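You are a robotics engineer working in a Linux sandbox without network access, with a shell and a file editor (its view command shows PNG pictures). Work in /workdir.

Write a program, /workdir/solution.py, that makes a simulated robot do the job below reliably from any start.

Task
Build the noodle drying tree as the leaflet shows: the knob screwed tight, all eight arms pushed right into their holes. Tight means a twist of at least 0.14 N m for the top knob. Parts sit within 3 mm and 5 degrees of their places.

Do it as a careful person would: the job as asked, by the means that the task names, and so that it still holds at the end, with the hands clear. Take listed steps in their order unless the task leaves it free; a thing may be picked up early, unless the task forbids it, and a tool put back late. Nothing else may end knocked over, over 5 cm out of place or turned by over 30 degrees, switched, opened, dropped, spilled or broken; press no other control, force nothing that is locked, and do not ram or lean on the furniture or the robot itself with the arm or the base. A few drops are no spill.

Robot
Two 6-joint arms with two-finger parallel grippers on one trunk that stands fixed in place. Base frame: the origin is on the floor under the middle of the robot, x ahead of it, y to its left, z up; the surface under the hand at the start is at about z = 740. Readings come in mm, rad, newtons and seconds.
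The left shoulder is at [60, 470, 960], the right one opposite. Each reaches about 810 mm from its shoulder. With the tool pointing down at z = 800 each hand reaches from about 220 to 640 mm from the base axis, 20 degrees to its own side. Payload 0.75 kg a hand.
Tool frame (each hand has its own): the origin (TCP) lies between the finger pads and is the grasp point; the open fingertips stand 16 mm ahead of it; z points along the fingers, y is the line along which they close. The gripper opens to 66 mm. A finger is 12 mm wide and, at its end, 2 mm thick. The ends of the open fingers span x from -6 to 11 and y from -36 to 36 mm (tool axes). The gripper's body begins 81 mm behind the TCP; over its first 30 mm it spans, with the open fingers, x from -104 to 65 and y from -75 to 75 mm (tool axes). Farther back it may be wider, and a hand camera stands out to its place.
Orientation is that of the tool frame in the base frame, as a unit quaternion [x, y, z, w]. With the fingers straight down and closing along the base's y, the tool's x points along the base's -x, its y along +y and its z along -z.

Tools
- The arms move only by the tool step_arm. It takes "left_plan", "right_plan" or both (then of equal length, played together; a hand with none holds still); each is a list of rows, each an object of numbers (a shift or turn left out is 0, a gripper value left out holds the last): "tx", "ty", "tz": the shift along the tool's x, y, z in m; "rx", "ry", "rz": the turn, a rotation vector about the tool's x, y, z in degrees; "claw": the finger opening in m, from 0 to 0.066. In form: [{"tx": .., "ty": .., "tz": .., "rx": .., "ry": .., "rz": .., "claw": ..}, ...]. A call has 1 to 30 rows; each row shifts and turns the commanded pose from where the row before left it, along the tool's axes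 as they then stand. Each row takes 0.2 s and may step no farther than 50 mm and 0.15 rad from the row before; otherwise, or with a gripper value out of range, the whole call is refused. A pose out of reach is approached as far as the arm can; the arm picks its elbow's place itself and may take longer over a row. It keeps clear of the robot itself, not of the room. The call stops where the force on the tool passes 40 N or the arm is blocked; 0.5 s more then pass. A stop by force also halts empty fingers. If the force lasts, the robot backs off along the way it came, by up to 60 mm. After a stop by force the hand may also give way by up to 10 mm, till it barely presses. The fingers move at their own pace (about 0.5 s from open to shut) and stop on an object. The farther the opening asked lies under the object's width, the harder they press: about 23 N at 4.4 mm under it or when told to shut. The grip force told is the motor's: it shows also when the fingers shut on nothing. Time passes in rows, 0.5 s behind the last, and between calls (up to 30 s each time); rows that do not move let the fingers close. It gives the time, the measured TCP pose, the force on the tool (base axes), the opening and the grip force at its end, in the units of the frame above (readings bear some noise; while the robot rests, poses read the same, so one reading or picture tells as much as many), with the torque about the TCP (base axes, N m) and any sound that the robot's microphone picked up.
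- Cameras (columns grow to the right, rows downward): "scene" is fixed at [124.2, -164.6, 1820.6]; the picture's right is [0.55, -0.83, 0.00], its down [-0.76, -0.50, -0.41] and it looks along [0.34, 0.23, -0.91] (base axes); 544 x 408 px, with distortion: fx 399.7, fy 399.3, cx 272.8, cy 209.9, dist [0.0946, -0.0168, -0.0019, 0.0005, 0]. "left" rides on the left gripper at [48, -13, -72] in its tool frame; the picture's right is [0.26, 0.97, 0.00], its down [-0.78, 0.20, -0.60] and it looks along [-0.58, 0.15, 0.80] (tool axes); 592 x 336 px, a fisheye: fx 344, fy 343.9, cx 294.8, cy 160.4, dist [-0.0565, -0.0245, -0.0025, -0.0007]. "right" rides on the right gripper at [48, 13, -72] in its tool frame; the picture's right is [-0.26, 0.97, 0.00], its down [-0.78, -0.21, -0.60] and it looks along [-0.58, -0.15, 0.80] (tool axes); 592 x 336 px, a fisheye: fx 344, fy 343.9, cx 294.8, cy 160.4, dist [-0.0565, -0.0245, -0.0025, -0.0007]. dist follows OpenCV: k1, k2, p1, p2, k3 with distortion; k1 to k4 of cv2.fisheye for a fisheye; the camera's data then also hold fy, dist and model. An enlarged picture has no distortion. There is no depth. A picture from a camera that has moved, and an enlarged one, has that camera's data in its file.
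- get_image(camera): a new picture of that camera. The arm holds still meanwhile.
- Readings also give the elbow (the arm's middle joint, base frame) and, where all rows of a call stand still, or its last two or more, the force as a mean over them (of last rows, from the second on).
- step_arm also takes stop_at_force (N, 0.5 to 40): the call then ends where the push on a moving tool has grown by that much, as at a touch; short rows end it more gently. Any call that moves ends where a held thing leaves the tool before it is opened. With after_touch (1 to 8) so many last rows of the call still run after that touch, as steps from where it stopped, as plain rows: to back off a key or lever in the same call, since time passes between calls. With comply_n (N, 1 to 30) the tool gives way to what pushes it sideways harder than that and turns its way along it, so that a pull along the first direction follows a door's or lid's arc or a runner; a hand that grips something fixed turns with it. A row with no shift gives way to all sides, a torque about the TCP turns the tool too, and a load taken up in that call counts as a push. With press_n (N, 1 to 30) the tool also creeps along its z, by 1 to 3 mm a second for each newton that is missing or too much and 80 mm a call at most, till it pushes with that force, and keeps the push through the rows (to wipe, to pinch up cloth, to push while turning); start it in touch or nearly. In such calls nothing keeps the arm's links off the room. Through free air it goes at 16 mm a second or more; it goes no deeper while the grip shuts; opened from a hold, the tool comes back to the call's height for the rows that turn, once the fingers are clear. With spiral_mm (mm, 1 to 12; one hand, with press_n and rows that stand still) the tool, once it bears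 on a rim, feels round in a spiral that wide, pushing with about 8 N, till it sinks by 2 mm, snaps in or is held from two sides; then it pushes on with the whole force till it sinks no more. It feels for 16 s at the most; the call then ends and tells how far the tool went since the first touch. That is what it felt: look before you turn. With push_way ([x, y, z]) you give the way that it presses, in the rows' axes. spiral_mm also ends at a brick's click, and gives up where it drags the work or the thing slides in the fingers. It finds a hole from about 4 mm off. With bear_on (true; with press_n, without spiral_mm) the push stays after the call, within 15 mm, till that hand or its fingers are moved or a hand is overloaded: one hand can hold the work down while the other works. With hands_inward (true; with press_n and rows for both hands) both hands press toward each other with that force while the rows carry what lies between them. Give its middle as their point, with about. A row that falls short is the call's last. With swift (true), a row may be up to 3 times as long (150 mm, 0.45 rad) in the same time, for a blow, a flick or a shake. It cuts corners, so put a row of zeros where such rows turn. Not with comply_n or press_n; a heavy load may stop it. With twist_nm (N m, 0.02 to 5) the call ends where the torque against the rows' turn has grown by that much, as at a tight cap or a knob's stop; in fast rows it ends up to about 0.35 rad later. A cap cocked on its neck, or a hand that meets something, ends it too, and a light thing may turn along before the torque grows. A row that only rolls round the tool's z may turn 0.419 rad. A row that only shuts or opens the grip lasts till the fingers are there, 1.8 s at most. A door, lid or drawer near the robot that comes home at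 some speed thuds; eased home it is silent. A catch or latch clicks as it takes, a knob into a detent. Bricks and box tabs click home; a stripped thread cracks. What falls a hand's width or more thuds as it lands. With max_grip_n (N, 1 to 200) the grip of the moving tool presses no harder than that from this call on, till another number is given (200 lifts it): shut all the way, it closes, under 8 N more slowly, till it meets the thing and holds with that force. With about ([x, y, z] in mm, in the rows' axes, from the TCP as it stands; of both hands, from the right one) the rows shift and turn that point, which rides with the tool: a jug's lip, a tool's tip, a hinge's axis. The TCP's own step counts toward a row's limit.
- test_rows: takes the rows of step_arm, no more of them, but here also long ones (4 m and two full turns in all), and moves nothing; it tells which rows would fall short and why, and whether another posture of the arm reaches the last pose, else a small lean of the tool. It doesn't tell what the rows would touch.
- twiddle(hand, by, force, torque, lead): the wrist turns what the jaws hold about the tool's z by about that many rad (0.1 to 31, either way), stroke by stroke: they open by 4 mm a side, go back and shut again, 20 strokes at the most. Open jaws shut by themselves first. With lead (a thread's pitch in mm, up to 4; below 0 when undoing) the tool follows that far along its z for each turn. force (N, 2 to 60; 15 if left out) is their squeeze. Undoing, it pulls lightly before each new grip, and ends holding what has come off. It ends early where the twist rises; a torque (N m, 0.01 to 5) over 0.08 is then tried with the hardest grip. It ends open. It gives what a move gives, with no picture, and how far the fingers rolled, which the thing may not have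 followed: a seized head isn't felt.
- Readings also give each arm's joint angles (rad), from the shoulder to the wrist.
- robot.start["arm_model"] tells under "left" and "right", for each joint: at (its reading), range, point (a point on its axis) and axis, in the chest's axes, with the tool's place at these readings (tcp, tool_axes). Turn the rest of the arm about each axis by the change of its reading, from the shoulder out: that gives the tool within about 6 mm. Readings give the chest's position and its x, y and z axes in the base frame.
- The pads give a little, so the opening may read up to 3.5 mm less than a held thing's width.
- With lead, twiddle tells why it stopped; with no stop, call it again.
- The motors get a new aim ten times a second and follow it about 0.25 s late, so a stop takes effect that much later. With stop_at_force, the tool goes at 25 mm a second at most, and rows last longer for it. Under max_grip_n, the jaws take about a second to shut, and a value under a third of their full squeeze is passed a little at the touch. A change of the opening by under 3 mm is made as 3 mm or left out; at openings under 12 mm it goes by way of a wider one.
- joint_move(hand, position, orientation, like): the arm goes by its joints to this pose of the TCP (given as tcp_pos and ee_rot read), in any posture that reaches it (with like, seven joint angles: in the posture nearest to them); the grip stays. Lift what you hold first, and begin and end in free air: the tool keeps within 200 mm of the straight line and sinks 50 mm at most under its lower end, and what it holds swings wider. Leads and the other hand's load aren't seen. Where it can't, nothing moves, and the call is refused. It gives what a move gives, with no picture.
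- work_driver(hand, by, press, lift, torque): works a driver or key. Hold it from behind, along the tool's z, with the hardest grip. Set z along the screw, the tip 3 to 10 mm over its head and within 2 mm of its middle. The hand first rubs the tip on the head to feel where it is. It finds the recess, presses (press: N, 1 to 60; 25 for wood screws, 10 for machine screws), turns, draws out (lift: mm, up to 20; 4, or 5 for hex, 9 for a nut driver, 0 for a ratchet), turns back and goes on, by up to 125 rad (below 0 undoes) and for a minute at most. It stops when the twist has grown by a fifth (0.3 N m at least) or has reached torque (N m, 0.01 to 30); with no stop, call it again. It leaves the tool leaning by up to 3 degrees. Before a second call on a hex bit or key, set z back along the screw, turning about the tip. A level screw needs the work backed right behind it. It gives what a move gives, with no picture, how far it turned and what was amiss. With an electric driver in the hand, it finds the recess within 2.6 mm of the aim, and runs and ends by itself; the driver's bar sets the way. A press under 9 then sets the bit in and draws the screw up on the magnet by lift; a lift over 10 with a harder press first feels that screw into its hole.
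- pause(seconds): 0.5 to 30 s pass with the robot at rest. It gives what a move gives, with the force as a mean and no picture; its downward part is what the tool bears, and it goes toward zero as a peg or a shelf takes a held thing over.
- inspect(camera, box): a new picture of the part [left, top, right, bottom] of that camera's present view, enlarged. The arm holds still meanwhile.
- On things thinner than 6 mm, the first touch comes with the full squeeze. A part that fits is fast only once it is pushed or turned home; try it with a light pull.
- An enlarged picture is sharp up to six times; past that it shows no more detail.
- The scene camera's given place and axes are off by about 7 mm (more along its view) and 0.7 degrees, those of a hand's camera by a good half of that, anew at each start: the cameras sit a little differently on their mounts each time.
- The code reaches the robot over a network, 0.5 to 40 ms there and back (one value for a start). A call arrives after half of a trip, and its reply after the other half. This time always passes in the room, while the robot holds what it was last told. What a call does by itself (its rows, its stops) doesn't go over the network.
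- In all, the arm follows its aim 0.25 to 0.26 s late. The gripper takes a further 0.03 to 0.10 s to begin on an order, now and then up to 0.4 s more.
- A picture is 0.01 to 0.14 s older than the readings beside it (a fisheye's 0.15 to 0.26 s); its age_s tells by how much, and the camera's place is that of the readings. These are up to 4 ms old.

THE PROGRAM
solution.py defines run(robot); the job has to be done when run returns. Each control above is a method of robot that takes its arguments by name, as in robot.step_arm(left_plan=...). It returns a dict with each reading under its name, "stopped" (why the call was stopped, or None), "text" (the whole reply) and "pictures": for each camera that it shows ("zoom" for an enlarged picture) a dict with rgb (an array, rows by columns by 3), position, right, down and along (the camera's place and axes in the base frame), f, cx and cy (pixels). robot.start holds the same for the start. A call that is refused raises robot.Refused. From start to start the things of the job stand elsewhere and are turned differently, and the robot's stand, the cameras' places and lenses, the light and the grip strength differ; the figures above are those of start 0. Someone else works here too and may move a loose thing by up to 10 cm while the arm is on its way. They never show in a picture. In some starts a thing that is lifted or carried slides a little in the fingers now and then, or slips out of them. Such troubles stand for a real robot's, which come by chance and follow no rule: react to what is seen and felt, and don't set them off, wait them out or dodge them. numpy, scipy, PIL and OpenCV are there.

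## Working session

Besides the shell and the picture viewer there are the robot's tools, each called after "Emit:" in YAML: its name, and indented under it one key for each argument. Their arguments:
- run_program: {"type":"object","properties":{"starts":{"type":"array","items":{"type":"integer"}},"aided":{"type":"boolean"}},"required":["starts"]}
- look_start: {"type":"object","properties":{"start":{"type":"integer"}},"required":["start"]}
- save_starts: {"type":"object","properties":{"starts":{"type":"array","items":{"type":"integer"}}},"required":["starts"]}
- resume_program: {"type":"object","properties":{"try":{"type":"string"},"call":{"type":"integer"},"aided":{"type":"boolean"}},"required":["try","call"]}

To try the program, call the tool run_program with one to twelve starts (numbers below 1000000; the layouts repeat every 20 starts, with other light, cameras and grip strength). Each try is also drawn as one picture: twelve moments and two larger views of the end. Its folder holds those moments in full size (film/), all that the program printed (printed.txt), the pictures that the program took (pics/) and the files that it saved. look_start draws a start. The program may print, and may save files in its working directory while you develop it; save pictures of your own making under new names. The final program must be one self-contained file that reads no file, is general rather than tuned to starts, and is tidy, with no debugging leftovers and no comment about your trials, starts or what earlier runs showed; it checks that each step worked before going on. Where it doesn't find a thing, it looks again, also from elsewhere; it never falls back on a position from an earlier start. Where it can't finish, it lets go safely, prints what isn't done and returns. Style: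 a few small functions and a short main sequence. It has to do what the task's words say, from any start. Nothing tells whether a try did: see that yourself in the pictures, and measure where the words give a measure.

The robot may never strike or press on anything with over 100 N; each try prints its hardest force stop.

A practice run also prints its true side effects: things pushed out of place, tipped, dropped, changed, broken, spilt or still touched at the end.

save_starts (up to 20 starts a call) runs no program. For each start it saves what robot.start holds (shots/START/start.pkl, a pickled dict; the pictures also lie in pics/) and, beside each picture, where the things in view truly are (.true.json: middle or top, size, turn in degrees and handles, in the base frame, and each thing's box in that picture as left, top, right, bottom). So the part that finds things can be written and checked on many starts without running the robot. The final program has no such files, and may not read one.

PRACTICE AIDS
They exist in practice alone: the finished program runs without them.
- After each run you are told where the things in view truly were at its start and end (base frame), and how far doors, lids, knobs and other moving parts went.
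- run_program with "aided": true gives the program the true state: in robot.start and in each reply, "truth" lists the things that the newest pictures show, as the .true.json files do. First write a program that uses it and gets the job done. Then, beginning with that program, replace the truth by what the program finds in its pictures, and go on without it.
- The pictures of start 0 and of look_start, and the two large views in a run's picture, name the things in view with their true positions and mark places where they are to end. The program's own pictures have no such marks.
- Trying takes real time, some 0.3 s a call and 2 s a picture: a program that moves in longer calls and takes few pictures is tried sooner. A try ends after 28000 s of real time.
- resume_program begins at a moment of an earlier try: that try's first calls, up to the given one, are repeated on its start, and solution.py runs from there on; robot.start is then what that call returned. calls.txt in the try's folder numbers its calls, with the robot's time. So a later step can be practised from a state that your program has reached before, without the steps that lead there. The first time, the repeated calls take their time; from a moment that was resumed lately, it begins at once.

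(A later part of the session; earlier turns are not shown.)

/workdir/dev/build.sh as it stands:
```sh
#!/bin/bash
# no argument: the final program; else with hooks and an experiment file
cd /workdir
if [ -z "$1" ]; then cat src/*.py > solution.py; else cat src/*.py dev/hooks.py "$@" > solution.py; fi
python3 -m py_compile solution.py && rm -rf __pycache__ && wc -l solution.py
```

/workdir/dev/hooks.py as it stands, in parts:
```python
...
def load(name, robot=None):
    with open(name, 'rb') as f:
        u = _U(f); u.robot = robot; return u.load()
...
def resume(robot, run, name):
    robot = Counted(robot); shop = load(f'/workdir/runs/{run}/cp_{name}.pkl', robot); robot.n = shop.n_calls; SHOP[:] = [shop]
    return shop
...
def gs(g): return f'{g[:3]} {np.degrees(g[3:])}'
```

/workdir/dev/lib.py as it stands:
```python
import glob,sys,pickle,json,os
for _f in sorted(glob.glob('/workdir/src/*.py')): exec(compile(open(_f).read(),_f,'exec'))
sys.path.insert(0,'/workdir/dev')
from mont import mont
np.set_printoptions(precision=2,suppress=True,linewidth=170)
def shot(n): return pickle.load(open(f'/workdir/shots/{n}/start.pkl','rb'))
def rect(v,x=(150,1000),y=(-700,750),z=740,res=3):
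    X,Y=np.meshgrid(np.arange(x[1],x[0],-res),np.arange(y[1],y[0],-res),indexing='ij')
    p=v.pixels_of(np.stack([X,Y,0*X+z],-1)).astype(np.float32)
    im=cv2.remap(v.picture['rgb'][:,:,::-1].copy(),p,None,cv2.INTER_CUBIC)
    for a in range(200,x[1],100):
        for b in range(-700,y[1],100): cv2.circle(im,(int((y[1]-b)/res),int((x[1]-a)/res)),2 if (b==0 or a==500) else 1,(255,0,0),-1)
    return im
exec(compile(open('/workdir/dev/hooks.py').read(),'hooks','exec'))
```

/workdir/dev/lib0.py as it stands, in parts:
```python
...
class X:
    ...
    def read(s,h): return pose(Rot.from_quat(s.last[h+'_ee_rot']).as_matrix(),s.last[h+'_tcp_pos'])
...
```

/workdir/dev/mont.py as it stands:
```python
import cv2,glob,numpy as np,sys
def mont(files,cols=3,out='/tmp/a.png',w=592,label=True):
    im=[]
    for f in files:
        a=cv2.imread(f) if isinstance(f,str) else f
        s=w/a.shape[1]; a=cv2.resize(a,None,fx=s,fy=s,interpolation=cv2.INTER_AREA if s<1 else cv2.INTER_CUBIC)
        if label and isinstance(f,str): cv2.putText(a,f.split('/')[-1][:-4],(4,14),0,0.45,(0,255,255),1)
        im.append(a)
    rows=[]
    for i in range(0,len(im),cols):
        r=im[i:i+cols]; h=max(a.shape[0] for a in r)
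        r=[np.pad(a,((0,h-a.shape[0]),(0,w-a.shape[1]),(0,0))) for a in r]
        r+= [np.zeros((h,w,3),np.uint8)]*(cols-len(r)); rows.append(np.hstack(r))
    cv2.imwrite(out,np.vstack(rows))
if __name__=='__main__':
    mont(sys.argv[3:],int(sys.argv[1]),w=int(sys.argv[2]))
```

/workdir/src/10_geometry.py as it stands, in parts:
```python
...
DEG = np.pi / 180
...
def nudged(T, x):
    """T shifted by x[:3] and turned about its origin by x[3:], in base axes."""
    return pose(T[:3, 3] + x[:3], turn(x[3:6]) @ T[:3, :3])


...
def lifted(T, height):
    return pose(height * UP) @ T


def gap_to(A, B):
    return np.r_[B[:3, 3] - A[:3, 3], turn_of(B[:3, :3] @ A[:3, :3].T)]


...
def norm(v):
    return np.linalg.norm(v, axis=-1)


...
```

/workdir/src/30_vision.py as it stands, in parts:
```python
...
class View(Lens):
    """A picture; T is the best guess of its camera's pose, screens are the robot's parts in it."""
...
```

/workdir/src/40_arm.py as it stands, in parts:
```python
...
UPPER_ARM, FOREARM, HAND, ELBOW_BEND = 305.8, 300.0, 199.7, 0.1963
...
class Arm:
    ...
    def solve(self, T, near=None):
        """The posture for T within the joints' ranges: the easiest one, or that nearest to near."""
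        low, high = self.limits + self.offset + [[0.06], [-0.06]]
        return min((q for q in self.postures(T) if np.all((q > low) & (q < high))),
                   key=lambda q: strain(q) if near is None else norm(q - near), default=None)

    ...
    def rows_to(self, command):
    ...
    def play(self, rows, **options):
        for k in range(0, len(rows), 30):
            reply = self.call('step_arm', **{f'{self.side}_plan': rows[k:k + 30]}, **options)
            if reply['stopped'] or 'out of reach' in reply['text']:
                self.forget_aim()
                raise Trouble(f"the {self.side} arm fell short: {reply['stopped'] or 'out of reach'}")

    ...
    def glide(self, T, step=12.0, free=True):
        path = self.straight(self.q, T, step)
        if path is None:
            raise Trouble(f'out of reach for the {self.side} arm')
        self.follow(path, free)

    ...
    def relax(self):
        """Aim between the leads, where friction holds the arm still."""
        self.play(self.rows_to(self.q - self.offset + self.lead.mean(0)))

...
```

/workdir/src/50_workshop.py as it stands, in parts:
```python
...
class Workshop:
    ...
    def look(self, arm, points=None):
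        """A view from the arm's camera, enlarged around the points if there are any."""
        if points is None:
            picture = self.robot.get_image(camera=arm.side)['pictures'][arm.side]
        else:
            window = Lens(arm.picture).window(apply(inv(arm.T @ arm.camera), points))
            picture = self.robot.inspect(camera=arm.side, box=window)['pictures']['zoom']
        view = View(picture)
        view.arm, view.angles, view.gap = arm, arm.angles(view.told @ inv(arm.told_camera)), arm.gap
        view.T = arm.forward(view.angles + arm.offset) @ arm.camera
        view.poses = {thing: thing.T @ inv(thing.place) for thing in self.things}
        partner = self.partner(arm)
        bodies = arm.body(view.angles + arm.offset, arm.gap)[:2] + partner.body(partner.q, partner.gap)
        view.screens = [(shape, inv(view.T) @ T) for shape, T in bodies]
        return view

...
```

View /workdir/start0/pics/000_scene.png

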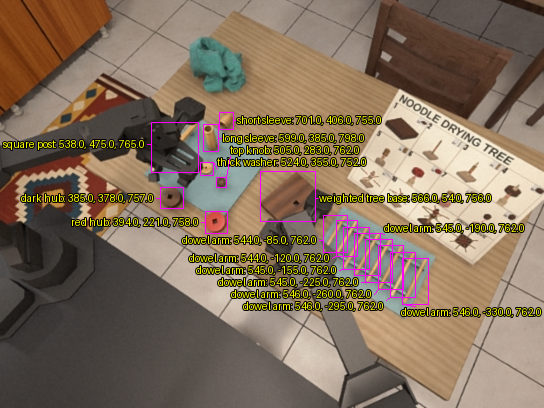

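```bash
cd /workdir; cat > /tmp/f1.py <<'E'
exec(open('/workdir/dev/lib.py').read())
import matplotlib
E
python3 /tmp/f1.py 2>&1 | tail -1; ls runs/*/flog.pkl runs/*/log.pkl; cat > /tmp/f1.py <<'E'
exec(open('/workdir/dev/lib.py').read())
for r in ('011','016'):
    F=pickle.load(open(f'runs/{r}_start4/flog.pkl','rb'))
    print(r,len(F))
    last={}
    for s,c,q,f,m in F[:60]:
        if s in last:
            dq=np.degrees(q-last[s])
            r1=UPPER_ARM*np.sin(q[1]+ELBOW_BEND); r2=np.cos(q[1]+q[2]-np.pi/2)
            print(s[0],'dq',dq,'lead',np.degrees(c-q),'%.0f %.2f'%(r1,r2))
        last[s]=q
E
python3 /tmp/f1.py
```

```text
ModuleNotFoundError: No module named 'matplotlib'
runs/004_start4/log.pkl
runs/005_start4/log.pkl
runs/006_start13/log.pkl
runs/006_start4/log.pkl
runs/006_start5/log.pkl
runs/007_start4/log.pkl
runs/010_start4/flog.pkl
runs/011_start4/flog.pkl
runs/012_start4/flog.pkl
runs/013_start4/flog.pkl
runs/015_start4/flog.pkl
runs/016_start4/flog.pkl
runs/017_start4/flog.pkl
011 46
l dq [-0.02 -0.02 -0.07 -0.28  0.18  0.29] lead [-0.27  0.3  -0.4  -0.47 -0.91  0.17] 139 0.46
l dq [-0.07 -0.03  0.04 -0.47 -0.07  0.32] lead [-0.2   0.33 -0.43  0.   -0.84 -0.15] 139 0.46
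l dq [ 0.17  6.15 -3.83  0.16 -2.24 -0.38] lead [ 0.06  0.09 -0.29  0.24 -0.73 -0.29] 167 0.43
l dq [ 0.08  0.06  0.25  0.65 -0.3  -0.52] lead [-0.03 -1.89  0.51 -0.02 -0.43 -0.14] 167 0.42
l dq [-0.01 -0.24 -0.15 -0.34  0.38 -0.28] lead [-0.37 -1.83 -0.25 -0.51 -0.14  0.15] 166 0.43
l dq [-0.3  -0.01  0.35  0.15 -0.5   0.55] lead [-0.12 -1.84  0.26  0.1  -0.1   0.19] 166 0.42
l dq [ 0.1  -0.15  0.04  0.08 -0.14 -0.14] lead [ 0.12 -1.7  -0.59  0.08  0.45 -0.07] 165 0.42
l dq [ 0.44  4.98 -4.99  0.03  0.5  -0.35] lead [-0.25 -0.02 -0.52 -0.65  0.36  0.21] 187 0.42
l dq [-0.22 -0.09 -0.13 -0.93  0.64  0.46] lead [-0.3  -1.82 -0.39  0.23 -0.22  0.05] 187 0.43
l dq [-0.07 -0.04 -0.01  0.67 -0.5   0.03] lead [-0.3  -1.83  0.46  0.26 -0.28 -0.12] 187 0.43
l dq [-0.17  0.02  0.1   0.07 -0.33 -0.12] lead [-0.16 -1.88  0.44  0.32  0.01 -0.18] 187 0.43
l dq [-0.05 -0.09  0.13 -0.1   0.06  0.07] lead [ 0.03 -1.84  0.33  0.51  0.16 -0.34] 186 0.42
l dq [-0.01 -0.16 -0.03 -0.06  0.54  0.07] lead [ 0.04 -1.68  0.36  0.57 -0.38 -0.41] 186 0.43
l dq [-0.02 -8.9   0.38  0.05  8.56  0.06] lead [-0.   -2.13 -0.7   0.52  0.62 -0.49] 146 0.56
l dq [ 32.98 -18.82 -22.52  22.67  44.05 -27.19] lead [-0.07  0.03 -0.05 -0.07 -0.16  0.05] 51 0.97
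l dq [-0.07  1.17  1.93  2.71 -3.29 -3.04] lead [-0.25 -0.07  0.33  0.76 -0.39 -0.81] 57 0.95
l dq [-0.02 -0.32  0.32  0.49 -0.12 -0.49] lead [-0.04 -1.83  0.27  0.86 -0.43 -0.92] 56 0.95
l dq [ 0.1   0.13  0.47  0.7  -0.7  -0.77] lead [-0.12  0.04 -0.16  0.39  0.2  -0.42] 57 0.95
l dq [-0.02  0.1  -0.53 -0.93  0.72  0.61] lead [-0.31  0.01 -0.91 -0.02  0.25  0.38] 57 0.95
r dq [ 18.99  28.82 -49.25 -27.07  38.89 103.45] lead [-0.27  0.46 -0.93  0.3  -0.08 -0.54] 265 0.98
l dq [ 0.27  1.04  1.22  1.15 -1.65 -1.3 ] lead [-0.06  0.1  -0.01  0.64 -0.14 -0.49] 62 0.94
l dq [ 0.05  0.14  0.13  0.34 -0.17  0.45] lead [-0.08  0.03 -0.12  0.39 -0.09  0.05] 63 0.94
l dq [ 0.14 -0.02 -0.3  -1.15  0.14 -0.19] lead [-0.22 -1.92 -0.75  0.75  0.16 -0.71] 63 0.94
l dq [-0.07 -0.16  0.21  1.23 -0.31 -0.99] lead [-0.37 -1.77 -0.1   0.17  0.08  0.13] 62 0.94
l dq [ 0.01  0.17 -0.17 -0.93  0.31  1.72] lead [-0.43  0.01 -0.65  1.11  0.06 -0.78] 63 0.94
l dq [-0.16  0.63  0.68  2.32 -0.98 -2.86] lead [-0.32 -0.09  0.35  0.96 -0.46 -0.68] 66 0.93
l dq [ 0.17  0.09  1.38  4.94 -3.41 -4.49] lead [-0.26  1.04  0.78  2.15  0.4  -2.54] 67 0.92
l dq [ -0.21   2.53   3.48  33.37  -4.83 -34.92] lead [-0.28  2.24  1.16 -1.19  0.26  1.83] 80 0.87
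l dq [  0.24   6.73   3.42  45.51  -0.1  -45.58] lead [-0.3   0.17  0.61  3.54  0.58 -3.36] 114 0.77
l dq [ -0.18   5.72   1.95  31.77   5.29 -32.27] lead [-0.35 -0.04  0.51  0.13  0.2   0.05] 142 0.68
l dq [ -0.03   7.62   1.04  12.88   8.24 -13.67] lead [-0.1   0.07  0.3   0.39 -0.5  -0.04] 176 0.56
l dq [ 0.25 -0.01  0.06  0.94  0.   -0.8 ] lead [-0.35  0.08  0.25 -0.54 -0.5   0.76] 176 0.56
l dq [ -1.66 -11.36   9.98  -2.85  -0.59   2.33] lead [-0.34 -2.1   0.24 -1.05 -0.23  0.94] 124 0.58
l dq [-64.22   1.22  17.   -75.91  21.12   8.96] lead [-0.24 -0.03  0.15 -0.5  -0.19  0.58] 130 0.30
l dq [-0.    0.02 -0.01 -0.05 -0.01 -0.06] lead [-0.24 -0.05  0.16 -0.45 -0.19  0.64] 130 0.30
l dq [ 5.79  6.05 -1.16 10.98 -2.4  -6.6 ] lead [ 0.01 -0.01 -0.27  0.18 -0.22 -0.06] 158 0.22
l dq [ 0.04  0.43 -0.08  0.74  0.15 -0.71] lead [ 0.02 -0.43  0.65 -0.09 -0.4   0.2 ] 160 0.21
l dq [ 0.48 -0.72  0.38 -0.05 -0.53  0.66] lead [-0.45 -1.75  0.62 -0.65  0.    0.4 ] 157 0.22
l dq [-0.26  0.18  0.34 -0.02  0.44 -0.72] lead [-0.44 -0.16  0.36 -0.63 -0.04  0.3 ] 158 0.21
l dq [ 0.1  -0.1  -0.29  0.15 -0.28  0.67] lead [-0.67  0.03 -0.32 -0.21  0.08  0.04] 157 0.22
l dq [ 3.33  4.43 -1.44  7.89  0.08 -4.56] lead [ 0.17  0.96 -0.5   0.13 -0.3  -1.31] 177 0.16
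l dq [ 0.13  0.32 -0.1   0.76  0.51 -1.06] lead [ 0.37  1.35 -0.52 -0.42 -0.78 -1.05] 178 0.16
l dq [ 0.2  -0.01 -0.25 -0.63 -0.11  0.1 ] lead [ 0.41  1.84 -0.31 -0.47 -1.24 -1.51] 178 0.17
l dq [-0.05  0.08  0.17  0.54  0.07  0.15] lead [ 0.56  2.25  0.45 -0.66 -1.8  -2.08] 179 0.16
016 97
l dq [ -36.02  -21.35    6.24 -145.39   35.97  148.79] lead [-0.48 -1.11  0.1  -0.32  0.21  0.14] 13 0.78
l dq [  2.79 -12.02  19.75 -72.16 -48.41  73.15] lead [ 0.24 -1.07  0.08  0.4   0.43 -0.28] -51 0.68
l dq [  1.47  25.11   8.3   57.02 -38.94 -57.43] lead [-0.12  0.15  0.19  0.33 -0.32 -0.43] 82 0.17
l dq [-0.06 -0.1   0.03  0.22  0.12 -0.15] lead [-0.07  0.25  0.16  0.11 -0.43 -0.28] 81 0.17
l dq [ 0.72  8.66 -3.6   1.69 -5.77 -0.89] lead [-0.23  0.53 -0.66 -0.29 -0.8  -0.04] 124 0.08
l dq [-0.16  0.6  -0.21  0.07 -0.86 -0.01] lead [-0.26 -0.03 -0.46 -0.5  -0.26  0.38] 127 0.08
l dq [-0.25 -0.73  0.04 -0.36  0.56  0.37] lead [-0.1  -1.37  0.35 -0.46 -0.25  0.29] 124 0.09
l dq [-0.16  0.31  0.33 -1.11 -0.59  0.22] lead [ 0.14  0.06  0.12  0.42 -0.15  0.1 ] 125 0.08
l dq [ 0.04 -0.58 -0.21  0.28  0.44 -0.13] lead [ 0.3  -0.97 -0.48  0.51 -0.41 -0.22] 123 0.09
l dq [ 1.07  8.75 -4.18  2.09 -4.38 -0.88] lead [-0.21 -0.12 -0.59 -0.56  0.14  0.21] 164 0.01
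l dq [-0.73  0.04 -0.39 -1.45  0.41  0.74] lead [ 0.15 -1.37 -0.27  0.52 -0.39 -0.17] 164 0.02
l dq [ 0.04  0.01  0.1  -0.03 -0.   -0.05] lead [ 0.16 -1.56  0.37  0.6  -0.03 -0.19] 164 0.02
l dq [ 0.31 -0.1   0.07  1.09 -0.02 -0.29] lead [-0.15 -1.46  0.3  -0.49 -0.01  0.1 ] 163 0.02
l dq [  0.03 -17.34   1.25  -1.92  15.65   2.06] lead [ 0.06 -1.44 -0.67  0.61  0.32 -0.27] 79 0.29
l dq [  8.    -2.06 -11.92  -0.42  14.79   3.09] lead [ 0.03 -1.57 -0.83 -1.65  0.31  1.53] 68 0.51
l dq [ 33.34   4.47 -47.93 -19.47  47.9   32.3 ] lead [-0.28 -0.24  0.11  0.06 -0.47 -0.42] 91 0.96
l dq [-0.46  0.94  2.43 -1.64 -3.21  1.01] lead [-0.11 -0.27  0.21 -0.37 -0.67  0.54] 96 0.95
l dq [-0.23 -0.02  0.23 -0.15 -0.38  0.34] lead [ 0.15 -1.67  0.05 -0.52 -0.61  0.53] 96 0.94
l dq [ 0.01  0.01 -0.1  -0.21 -0.74  0.25] lead [ 0.42 -1.68 -0.59 -0.51 -0.19  0.6 ] 96 0.95
l dq [ 0.52 -0.05  0.15 -0.65 -0.21  0.97] lead [ 0.18 -1.64 -0.75  0.09  0.29 -0.2 ] 96 0.94
l dq [-0.18  0.02 -0.18  0.39  0.41 -0.53] lead [-0.11 -0.24 -0.69  0.3   0.19 -0.51] 96 0.95
l dq [-0.1   0.01  0.05  0.21  0.17 -0.13] lead [ 0.15 -0.96 -0.35 -0.18 -0.21  0.01] 96 0.95
r dq [ 22.57  29.95 -43.32 -34.36  29.5  116.38] lead [-0.3   0.73 -0.64  0.34  0.35 -0.1 ] 241 1.00
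l dq [-0.53  1.57  1.68  0.99 -3.03 -1.58] lead [ 0.08 -0.09  0.03 -0.6  -0.2   0.49] 104 0.93
l dq [ 0.1   0.26  0.06 -0.2   0.09  0.29] lead [ 0.32 -0.24 -0.82 -0.81  0.16  0.87] 105 0.92
l dq [ 0.07  0.07 -0.38 -0.46  0.04  0.66] lead [ 0.32 -1.83 -0.52 -0.67 -0.28  0.53] 105 0.93
l dq [ 0.17 -0.05  0.02 -0.07  0.08  0.08] lead [ 0.18 -1.9   0.29 -0.72 -0.4   0.45] 105 0.93
l dq [-0.04 -0.05  0.47 -0.42 -0.39 -0.11] lead [-0.07 -1.94 -0.02 -0.38 -0.11 -0.1 ] 105 0.92
l dq [-0.02 -0.03 -0.1   0.28  0.52  0.18] lead [-0.12 -1.97 -0.73 -0.05 -0.11  0.32] 105 0.92
l dq [ 0.08  0.43  0.11 -0.81 -0.41  0.94] lead [-0.24 -0.35  0.28 -0.24 -0.77 -0.01] 107 0.92
l dq [-0.13  0.33  0.43 -0.62 -0.78  0.6 ] lead [-0.12 -0.37  0.26 -0.19 -0.62  0.04] 109 0.91
l dq [-0.03 -0.23 -1.01  0.84  1.6  -1.14] lead [-0.06 -2.39 -0.63  0.32 -0.19 -0.4 ] 107 0.92
l dq [ 0.46 -0.14  0.26  0.2  -0.22  0.27] lead [-0.02 -2.41  0.17  0.15 -0.58 -0.59] 107 0.92
l dq [-0.11 -0.47  0.3   0.2  -0.49 -0.62] lead [-0.22 -2.26 -0.04  0.09 -0.36 -0.29] 104 0.92
l dq [-0.01  0.27 -0.32 -0.14  0.27  0.78] lead [-0.29 -0.47 -0.54  0.23 -0.19 -0.27] 106 0.92
l dq [-0.04 -0.1   0.04 -0.02 -0.01 -0.42] lead [-0.33 -2.41  0.13  0.35 -0.54 -0.55] 105 0.92
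l dq [-0.03 -0.05 -0.02  0.14  0.04 -0.26] lead [-0.34 -2.47  0.23  0.31 -0.68 -0.44] 105 0.92
l dq [-0.1  -0.24  0.29 -0.01 -0.51  0.39] lead [-0.27 -2.31  0.03  0.33 -0.3  -0.29] 104 0.92
l dq [ 0.11  0.5   0.27 -1.33 -0.53  0.86] lead [ 0.   -0.42  0.13  0.27 -0.26 -0.68] 106 0.92
l dq [-0.18  0.19  0.49  0.51 -0.68 -0.1 ] lead [-0.16 -0.3   0.05 -0.   -0.22  0.08] 107 0.91
l dq [-0.09 -0.57 -1.01  1.41  1.44 -1.63] lead [-0.21 -2.44 -0.53  0.16 -0.13 -0.26] 104 0.93
l dq [ 0.02 -0.16  0.02 -0.21  0.18 -0.16] lead [ 0.18 -2.27  0.29 -0.79 -0.28  0.43] 104 0.93
l dq [ 0.31  0.11  0.18 -1.33 -0.16  1.4 ] lead [-0.04 -0.42  0.25  0.32 -0.38 -0.64] 104 0.92
l dq [-0.13 -0.01  0.23  0.45 -0.2  -0.06] lead [-0.34 -2.31  0.04  0.89 -0.02 -1.17] 104 0.92
l dq [-0.1  -0.02 -0.07  0.85  0.1  -0.58] lead [-0.28 -2.31 -0.72  0.36  0.03 -0.91] 104 0.92
l dq [ 0.   -0.01 -0.11 -0.77  0.08 -0.41] lead [ 0.06 -2.3  -0.71  0.12  0.04 -0.59] 104 0.92
l dq [ 0.23  0.02 -0.1  -0.01  0.07  1.21] lead [-0.14 -0.43 -0.63  0.95 -0.01 -1.13] 104 0.92
l dq [-0.27  0.34  0.35  0.07 -0.62 -0.82] lead [-0.21 -0.45  0.3  -0.23 -0.51 -0.08] 106 0.92
l dq [-0.01  0.24  0.59 -0.77 -1.06  0.6 ] lead [ 0.02 -0.38  0.12 -0.03 -0.09  0.14] 107 0.91
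l dq [-0.   -0.4  -1.3   2.04  1.77 -1.89] lead [-0.08 -2.57 -0.3  -0.01 -0.33 -0.25] 105 0.93
l dq [ -1.97   3.35  -8.16  12.91  10.96 -11.66] lead [-0.11 -0.28 -0.97 -0.02  0.47 -0.26] 122 0.95
l dq [ 0.18  0.31 -0.67 -1.28  0.89  0.63] lead [ 0.11 -0.45 -0.61 -0.02  0.04 -0.31] 123 0.96
l dq [ 0.12 -0.01  0.32  0.53 -0.41 -0.1 ] lead [-0.01 -2.32 -0.17  0.27  0.07 -0.37] 123 0.95
l dq [-0.18 -0.01  0.07 -0.13 -0.14 -0.12] lead [-0.05 -2.43 -0.21 -0.11  0.2  -0.34] 123 0.95
l dq [-0.02  0.14 -0.02 -0.24 -0.14  0.14] lead [ 0.12 -0.46  0.25  0.01 -0.25 -0.13] 124 0.95
l dq [ 0.52 -0.71  1.49 -0.51 -0.64  0.84] lead [-0.1  -2.46  0.2   0.11 -0.23 -0.29] 120 0.95
l dq [ 0.58 -1.22  4.07 -5.65 -6.37  5.33] lead [ 0.12 -2.59  0.35 -0.56 -0.5   0.23] 114 0.93
l dq [ 0.89 -1.13  4.12 -8.49 -5.57  8.29] lead [ 0.02 -2.44  0.19  0.27 -0.37 -0.54] 109 0.91
```

```bash
cd /workdir; cat > dev/x6.py <<'E'
FINE = np.array([0.04, 0.04, 0.05, 0.15, 0.1, 0.2]) * DEG
def settle2(self, T, within=0.6, tries=5, log=False):
    goal, J = self.solve(T, self.q), np.arange(6)
    for _ in range(tries):
        miss, start = gap_to(self.T, T), self.q
        if log: print('     miss', gs(miss), 'joint', np.degrees(goal - start), 'lead', np.degrees(self.command + self.offset - start))
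        if max(norm(miss[:3]), 60 * norm(miss[3:])) < within: break
        moving, way = np.abs(goal - start) > FINE, (goal > start).astype(int)
        lead = np.where(moving, self.lead[way, J], self.lead.mean(0))
        aim = np.where(moving, goal, start)
        rows = self.rows_to(start - self.offset + lead) + self.rows_to((start+aim)/2 - self.offset + lead) + self.rows_to(aim - self.offset + lead)
        self.play(rows + [{}])
        self.lead[way, J] += moving * np.clip(goal - self.q, -0.008, 0.008)
def run(robot):
    shop = resume(robot, '016_start4', 'hub'); L, R = shop.left, shop.right
    rng = np.random.default_rng(0)
    L.glide(lifted(L.T, 15)); T0 = L.T
    for k in range(10):
        T = nudged(T0, np.r_[rng.normal(0,3,3), rng.normal(0,1.5*DEG,3)])
        print('target', k); settle2(L, T, log=True); a = gap_to(L.T, T); L.relax(); print('  final', gs(a), ' relaxed', gs(gap_to(L.T, T)))
    print(np.degrees(L.lead))
E
dev/build.sh dev/xlib.py dev/x6.py
```

```text
991 solution.py
```

Emit:
resume_program:
  try: "016_start4"
  call: 156
  aided: true

```text
start 4: the program ran to its end; ended at 285 s after 55 calls; force stops 0; side effects: hw tree hub0 is still touched; picture: runs/018_start4/film.png
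truly, at the start (base frame, mm): weighted tree base middle [475.0, 81.0, 756.0], turned -72.0 degrees; square post middle [438.0, 475.0, 765.0], turned -90.0 degrees; long sleeve middle [534.0, 373.0, 798.0], turned 19.0 degrees; dark hub middle [347.0, 398.0, 760.0], turned -56.0 degrees; short sleeve middle [603.0, 213.0, 760.0], turned -155.0 degrees; red hub middle [347.0, 259.0, 760.0], turned -84.0 degrees; thick washer middle [457.0, 528.0, 744.0], turned 23.0 degrees; dowel arm middle [478.0, -88.0, 762.0], turned 1.0 degrees; dowel arm middle [479.0, -123.0, 762.0], turned 1.0 degrees; dowel arm middle [479.0, -158.0, 762.0], turned 1.0 degrees; dowel arm middle [480.0, -193.0, 762.0], turned 1.0 degrees; dowel arm middle [481.0, -228.0, 762.0], turned 1.0 degrees; dowel arm middle [481.0, -263.0, 762.0], turned 1.0 degrees; dowel arm middle [482.0, -298.0, 762.0], turned 1.0 degrees; dowel arm middle [482.0, -333.0, 762.0], turned 1.0 degrees; top knob middle [487.0, 323.0, 762.0], turned -6.0 degrees
truly, at the end (base frame, mm): weighted tree base middle [396.0, 96.0, 756.0], turned -72.0 degrees; square post middle [396.0, 95.0, 862.0], turned -162.0 degrees; long sleeve middle [396.0, 96.0, 822.0], turned -22.0 degrees; dark hub middle [394.0, 99.0, 1008.0], turned -71.0 degrees; short sleeve middle [603.0, 213.0, 760.0], turned -155.0 degrees; red hub middle [347.0, 259.0, 760.0], turned -84.0 degrees; thick washer middle [457.0, 528.0, 744.0], turned 23.0 degrees; dowel arm middle [478.0, -88.0, 762.0], turned 1.0 degrees; dowel arm middle [479.0, -123.0, 762.0], turned 1.0 degrees; dowel arm middle [479.0, -158.0, 762.0], turned 1.0 degrees; dowel arm middle [480.0, -193.0, 762.0], turned 1.0 degrees; dowel arm middle [481.0, -228.0, 762.0], turned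 1.0 degrees; dowel arm middle [481.0, -263.0, 762.0], turned 1.0 degrees; dowel arm middle [482.0, -298.0, 762.0], turned 1.0 degrees; dowel arm middle [482.0, -333.0, 762.0], turned 1.0 degrees; top knob middle [487.0, 323.0, 762.0], turned -6.0 degrees
 -0.18]  relaxed [ 0.33 -0.45 -0.16] [ 0.05 -0.08 -0.18]
target 7
     miss [ 6.33  2.29 -1.71] [-2.76  3.92  0.53] joint [-2.7   0.29 -1.04  7.98 -0.8  -5.21] lead [ 0.06 -1.28 -0.28 -0.34 -0.15  0.25]
     miss [ 0.01 -0.27 -0.89] [-0.01  0.14 -0.23] joint [-0.09  0.07  0.03  0.38 -0.16 -0.47] lead [-0.14 -0.28 -0.75  0.15 -0.36 -0.42]
     miss [-0.9  -0.09  0.5 ] [0.02 0.02 0.27] joint [ 0.19 -0.06 -0.03 -0.3   0.28  0.56] lead [ 0.05 -0.34 -0.33 -0.14 -0.08  0.14]
     miss [-0.79  0.12  0.1 ] [-0.05  0.19  0.25] joint [ 0.09 -0.05 -0.02  0.03  0.24  0.31] lead [ 0.22 -2.27 -0.24 -0.4   0.13  0.71]
     miss [ 0.32  0.62 -1.6 ] [ 0.51  0.11 -0.3 ] joint [-0.1   0.17 -0.06  0.21  0.21 -0.69] lead [ 0.12 -2.1  -0.3  -0.09  0.34  0.02]
  final [ 1.08 -0.19 -0.59] [-0.1  -0.17  0.14]  relaxed [ 0.59 -0.78 -0.79] [-0.4   0.13  0.12]
target 8
     miss [ 1.96  0.82 -0.51] [-1.72 -2.1  -1.81] joint [-0.62 -1.11  2.77 -0.92 -4.81 -0.44] lead [ 0.   -1.16 -0.25  0.13 -0.12  0.09]
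     miss [ 1.43 -0.56  3.56] [-0.3  -0.3  -0.18] joint [-0.16 -0.13 -0.35  0.27 -0.07 -0.52] lead [-0.15 -2.24 -0.11 -0.13 -0.15 -0.1 ]
     miss [-0.97 -0.55 -0.95] [-0.28  0.34 -0.12] joint [-0.04 -0.02  0.15  0.64 -0.25 -0.33] lead [-0.19 -2.25 -0.58  0.17 -0.22 -0.37]
     miss [-0.57 -0.07 -0.46] [0.02 0.15 0.25] joint [ 0.12  0.04 -0.03 -0.16  0.22  0.44] lead [-0.07 -1.17 -0.14 -0.17  0.07  0.07]
     miss [-0.08  0.12  0.24] [ 0.28 -0.19  0.01] joint [ 0.13  0.01 -0.06 -0.48  0.23  0.26] lead [ 0.25 -0.19 -0.39 -0.6   0.3   0.51]
  final [-0.08  0.12  0.24] [ 0.28 -0.19  0.01]  relaxed [-0.37 -0.36  0.35] [ 0.   -0.   -0.11]
target 9
     miss [-9.64 -3.12  0.56] [ 2.87 -1.78 -2.06] joint [ 2.03 -0.36  0.4  -3.38  1.47  0.46] lead [ 0.   -1.26 -0.33  0.19 -0.02 -0.11]
     miss [-0.67  0.14 -0.48] [ 0.27 -0.25 -0.4 ] joint [ 0.08 -0.09  0.25 -0.25 -0.17 -0.23] lead [ 0.34 -2.34  0.11 -0.84  0.13  0.28]
     miss [ 0.16 -0.24 -0.97] [-0.29  0.48 -0.02] joint [-0.23  0.09 -0.05  0.93 -0.18 -0.59] lead [ 0.11 -2.26  0.06  0.09 -0.12 -0.51]
     miss [0.14 0.54 1.62] [-0.47  0.08  0.45] joint [-0.05 -0.21  0.03  0.02 -0.01  0.53] lead [-0.13 -0.4  -0.18 -0.15 -0.13  0.15]
     miss [-0.45 -0.65 -0.97] [-0.09  0.27 -0.07] joint [-0.01  0.1  -0.03  0.42 -0.06 -0.24] lead [-0.14 -2.15 -0.32  0.14 -0.05  0.04]
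  final [ 0.24 -0.26 -0.48] [ 0.13 -0.06 -0.21]  relaxed [ 0.12 -1.26 -0.57] [-0.11 -0.1  -0.28]
[[-0.14 -2.15 -0.58 -0.38 -0.13 -0.22]
 [ 0.11 -0.32  0.06 -0.11  0.13  0.04]]
```

```bash
cd /workdir; cat runs/018_start4/printed.txt | head -50; head -c 1500 runs/018_start4/calls.txt; tail -3 runs/018_start4/calls.txt | cut -c1-1200
```

```text
target 0
     miss [ 0.38 -0.4   1.92] [ 0.16 -0.8   0.54] joint [ 0.45 -0.01 -0.09 -1.92  0.27  1.89] lead [-0.03 -2.3  -0.48 -0.1  -0.39  0.18]
     miss [ 0.73  0.74 -0.27] [ 0.2  -0.11  0.  ] joint [-0.07  0.03  0.01 -0.17  0.04 -0.05] lead [ 0.14 -1.07 -0.53 -0.34 -0.1   0.16]
     miss [ 0.34  0.65 -0.66] [ 0.05  0.15 -0.09] joint [-0.16  0.    0.06  0.37 -0.06 -0.45] lead [-0.22 -1.13 -0.18  0.03 -0.28 -0.38]
     miss [-0.07 -0.35 -0.26] [-0.02  0.06  0.02] joint [ 0.02  0.07 -0.06  0.05  0.02  0.02] lead [-0.2  -1.05  0.03  0.06 -0.1  -0.11]
  final [-0.07 -0.35 -0.26] [-0.02  0.06  0.02]  relaxed [ 0.32 -1.35  0.44] [-0.25 -0.13 -0.18]
target 1
     miss [ 3.85  1.89 -3.59] [-2.31 -0.27 -0.67] joint [-1.31 -0.52  2.06  1.16 -4.17 -0.78] lead [-0.04 -1.1  -0.27  0.02 -0.53 -0.04]
     miss [0.64 0.27 2.47] [-0.05 -0.09 -0.06] joint [-0.11 -0.15 -0.25  0.31  0.21 -0.47] lead [-0.31 -2.12 -0.21  0.37 -0.05 -0.58]
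     miss [ 0.21 -1.05  1.47] [-0.23 -0.3  -0.11] joint [ 0.07 -0.05 -0.06 -0.25 -0.24  0.18] lead [-0.24 -2.17 -0.59  0.12 -0.33 -0.39]
     miss [1.61 0.25 0.17] [-0.06 -0.19  0.19] joint [-0.11  0.11 -0.09 -0.34 -0.12  0.32] lead [ 0.03 -2.06 -0.67 -0.31 -0.18  0.02]
     miss [-0.88 -0.35 -0.74] [ 0.07 -0.01 -0.04] joint [ 0.15  0.01  0.12 -0.22 -0.02  0.24] lead [-0.1  -0.23 -0.55 -0.53 -0.19  0.4 ]
  final [-0.97 -0.34 -1.04] [ 0.    0.12 -0.09]  relaxed [-1.06 -0.43 -1.33] [ 0.01  0.23 -0.34]
target 2
     miss [-11.95  -3.93  -2.96] [ 0.81  0.34 -0.87] joint [ 1.61 -0.38  0.75 -0.67  0.78  0.85] lead [-0.09 -1.15 -0.3   0.32 -0.37 -0.61]
     miss [-0.59  1.08 -0.32] [ 0.29  0.3  -0.16] joint [-0.11 -0.09 -0.    0.67  0.33 -0.83] lead [ 0.01 -2.16 -0.07  0.23 -0.01 -0.43]
     miss [ 0.19  0.88 -0.02] [0.05 0.15 0.02] joint [-0.13 -0.07  0.02  0.33  0.09 -0.35] lead [-0.23 -2.22 -0.29  0.45  0.09 -0.74]
     miss [ 0.39  0.67 -0.12] [0.01 0.16 0.12] joint [-0.12 -0.   -0.04  0.25  0.11 -0.17] lead [-0.34 -2.22 -0.37  0.71 -0.04 -0.9 ]
     miss [ 0.16 -0.04  0.48] [ 0.3  -0.34 -0.34] joint [ 0.05 -0.02 -0.01 -0.3   0.   -0.27] lead [-0.3  -1.25 -0.28  0.41  0.09 -0.58]
  final [ 0.16 -0.04  0.48] [ 0.3  -0.34 -0.34]  relaxed [ 0.15 -0.34  0.48] [ 0.27 -0.44 -0.34]
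target 3
     miss [8.36 3.44 3.83] [ 3.41 -0.62  0.68] joint [-0.12  1.26 -2.96 -1.3   4.24 -1.16] lead [-0.09 -1.21 -0.29 -0.01 -0.13 -0.25]
     miss [-0.75 -1.3   2.37] [-0.49 -0.02  0.28] joint [ 0.18 -0.13 -0.19 -0.05  0.09  0.58] lead [-0.11 -0.36 -0.74 -0.04  0.18 -0.33]
     miss [-0.55  0.8  -0.65] [0.1  0.   0.08] joint [ 0.04 -0.09  0.23 -0.19  0.01  0.23] lead [ 0.05 -2.32 -0.51  0.05 -0.09  0.18]
     miss [ 0.25  0.99 -0.95] [ 0.21 -0.14  0.02] joint [-0.02 -0.02  0.22 -0.37 -0.07  0.18] lead [ 0.03 -2.34  0.15 -0.4  -0.09  0.36]
     miss [-0.06 -1.09 -0.53] [-0.45  0.05 -0.1 ] joint [-0.05  0.02  0.15  0.22 -0.55  0.04] lead [-0.07 -1.31  0.3  -0.18 -0.49 -0.19]
  final [ 0.93 -0.61  1.37] [-0.06 -0.43 -0.16]  relaxed [ 1.43 -0.91  2.07] [-0.09 -0.54 -0.16]
target 4
     miss [ 2.91 -3.76  0.22] [-3.52 -0.24 -0.36] joint [-0.88 -0.38  1.35  1.22 -4.31  0.29] lead [-0.04 -1.32 -0.28 -0.17 -0.09 -0.02]
     miss [ 1.1   0.   -0.54] [-0.06 -0.1   0.02] joint [-0.11  0.12  0.01 -0.12 -0.24  0.06] lead [-0.21 -2.22  0.23 -0.12 -0.65  0.42]
     miss [-0.38  0.01 -0.85] [ 0.29  0.06 -0.1 ] joint [ 0.06  0.09 -0.04  0.01  0.21 -0.17] lead [-0.14 -0.27 -0.19 -0.03 -0.45 -0.24]
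     miss [-0.2  -1.09  0.16] [ 0.05 -0.17 -0.32] joint [ 0.08  0.06 -0.05 -0.05 -0.14 -0.21] lead [ 0.12 -0.21 -0.15 -0.21  0.04 -0.06]
     miss [-0.48  0.71  0.75] [-0.07  0.17  0.23] joint [ 0.   -0.15  0.    0.14  0.25  0.12] lead [ 0.12 -0.37 -0.51  0.04 -0.2  -0.32]
  final [-0.1  -0.09  0.45] [-0.23 -0.01  0.21]  relaxed [-0.39 -0.28  0.46] [-0.27  0.11  0.06]
target 5
     miss [-6.13 -1.19  2.21] [1.92 1.13 0.27] joint [ 1.02  0.25 -1.66  0.65  3.84 -0.62] lead [-0.05 -1.34 -0.15  0.23 -0.14 -0.35]
     miss [-0.15 -0.3   1.35] [-0.37  0.09  0.1 ] joint [-0.04 -0.13 -0.05  0.27 -0.07  0.02] lead [ 0.08 -0.5  -0.56  0.16 -0.11 -0.3 ]
     miss [1.05 0.29 0.45] [-0.01 -0.12  0.02] joint [-0.11  0.02 -0.07 -0.07 -0.05 -0.06] lead [-0.1  -2.26 -0.18  0.09 -0.14 -0.02]
     miss [-0.36 -0.02 -0.16] [ 0.23 -0.19 -0.01] joint [ 0.16  0.02  0.03 -0.47  0.12  0.3 ] lead [ 0.01 -1.39 -0.53 -0.45  0.02  0.42]
  final [-0.36 -0.02 -0.16] [ 0.23 -0.19 -0.01]  relaxed [-0.85 -0.22 -0.46] [ 0.34 -0.11 -0.23]
target 6
     miss [0.22 0.02 2.37] [ 1.79 -2.32  1.5 ] joint [ 1.58  0.38 -0.43 -5.84  1.91  5.06] lead [ 0.06 -1.37 -0.15  0.19 -0.12 -0.31]
     miss [ 0.22 -0.86 -0.26] [ 0.22 -0.28 -0.12] joint [ 0.15  0.17 -0.1  -0.48  0.02  0.19] lead [ 0.23 -0.33 -0.62 -0.66 -0.08  0.61]
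     miss [0.25 0.26 0.65] [-0.15  0.22  0.21] joint [-0.09 -0.02 -0.17  0.36  0.18 -0.09] lead [ 0.13 -0.35 -0.79 -0.28  0.02 -0.13]
     miss [0.83 0.95 0.64] [ 0.36 -0.32 -0.18] joint [-0.05 -0.06  0.01 -0.32  0.1  -0.26] lead [-0.04 -1.34 -0.78 -0.23  0.01 -0.01]
     miss [ 0.24  0.65 -0.46] [0.03 0.06 0.3 ] joint [-0.01  0.03  0.02 -0.14  0.14  0.34] lead [-0.05 -2.23 -0.27 -0.42 -0.05  0.04]
  final [ 0.43 -0.35 -0.16] [ 0.05 -0.08 -0.18]  relaxed [ 0.33 -0.45 -0.16] [ 0.05 -0.08 -0.18]
target 7
     miss [ 6.33  2.29 -1.71] [-2.76  3.92  0.53] joint [-2.7   0.29 -1.04  7.98 -0.8  -5.21] lead [ 0.06 -1.28 -0.28 -0.34 -0.15  0.25]
     miss [ 0.01 -0.27 -0.89] [-0.01  0.14 -0.23] joint [-0.09  0.07  0.03  0.38 -0.16 -0.47] lead [-0.14 -0.28 -0.75  0.15 -0.36 -0.42]
1 4.5 s step_arm
2 7.9 s step_arm
3 8.9 s step_arm
4 9.8 s step_arm
5 9.8 s get_image
6 11.1 s step_arm
7 12.6 s step_arm
8 13.8 s step_arm
9 14.7 s step_arm
10 15.7 s step_arm
11 16.8 s step_arm
12 18.7 s step_arm
13 18.8 s get_image
14 25.6 s step_arm
15 28.1 s step_arm
16 29.5 s step_arm
17 34.1 s step_arm
18 35.1 s pause
19 35.2 s inspect
20 35.2 s get_image
21 35.3 s get_image
22 35.3 s inspect
23 35.5 s get_image
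24 38.4 s step_arm
25 39.4 s pause
26 39.4 s inspect
27 45.0 s step_arm
28 46.0 s pause
29 46.1 s inspect
30 46.1 s get_image
31 47.3 s step_arm
32 48.2 s step_arm
33 49.2 s step_arm
34 50.1 s step_arm
35 51.0 s step_arm
36 52.2 s step_arm
37 53.3 s step_arm
38 54.5 s step_arm
39 55.8 s step_arm
40 57.0 s step_arm
41 58.3 s step_arm
42 59.8 s step_arm
43 59.9 s inspect
44 59.9 s get_image
45 66.3 s step_arm
46 67.4 s step_arm
47 67.5 s get_image
48 68.8 s step_arm
49 68.8 s get_image
50 70.4 s step_arm
51 70.4 s get_image
52 71.6 s step_arm
53 71.6 s get_image
54 72.8 s step_arm
55 72.8 s get_image
56 73.9 s step_arm
57 75.3 s step_arm
58 75.3 s get_image
59 77.1 s step_arm
60 77.1 s get_image
61 79.0 s step_arm
62 79.1 s get_image
63 81.0 s step_arm
64 81.1 s get_image
65 83.2 s step_arm
66 83.2 s get_image
67 85.4 s step_arm
68 85.4 s get_image
69 87.6 s step_arm
70 87.6 s get_image
71 89.9 s step_arm
72 89.9 s get_image
73 92.0 s step_arm
74 92.1 s get_image
75 93.0 s step_arm
76 94.6 s step_arm
77 94.6 s get_image
78 96.4 s step_arm
79 96.4 s get_image
80 1209 282.4 s step_arm
210 283.8 s step_arm
211 284.5 s step_arm
```

```bash
cd /workdir; cat > /tmp/f2.py <<'E'
exec(open('/workdir/dev/lib.py').read())
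ims=[]
for n in range(20):
    s=shot(n); v=View(s['pictures']['scene'])
    tr=json.load(open(glob.glob(f'shots/{n}/pics/*scene.true.json')[0]))
    if n==0: print(type(tr), str(tr)[:600])
    im=rect(v,x=(150,850),y=(-560,640),res=3)
    cv2.putText(im,str(n),(5,20),0,.7,(0,255,255),2); ims.append(im)
mont(ims,4,w=400)
E
python3 /tmp/f2.py
```

```text
<class 'dict'> {'time_s': 0.0, 'things': [{'name': 'weighted tree base', 'centre': [566.0, 54.0, 756.0], 'size': [150.0, 150.0, 32.0], 'yaw': -13.0, 'tilt': 0, 'foot_top_z': [740.0, 772.0], 'box': [260, 171, 315, 221]}, {'name': 'square post', 'centre': [538.0, 475.0, 765.0], 'size': [14.0, 14.0, 229.0], 'yaw': -90.0, 'tilt': 90, 'foot_top_z': [758.0, 772.0], 'box': [151, 122, 198, 172]}, {'name': 'long sleeve', 'centre': [599.0, 385.0, 798.0], 'size': [32.0, 32.0, 100.0], 'yaw': 36.0, 'tilt': 0, 'foot_top_z': [748.0, 848.0], 'box': [203, 124, 218, 151]}, {'name': 'dark hub', 'centre': [385.0, 378.0, 757.0],
```

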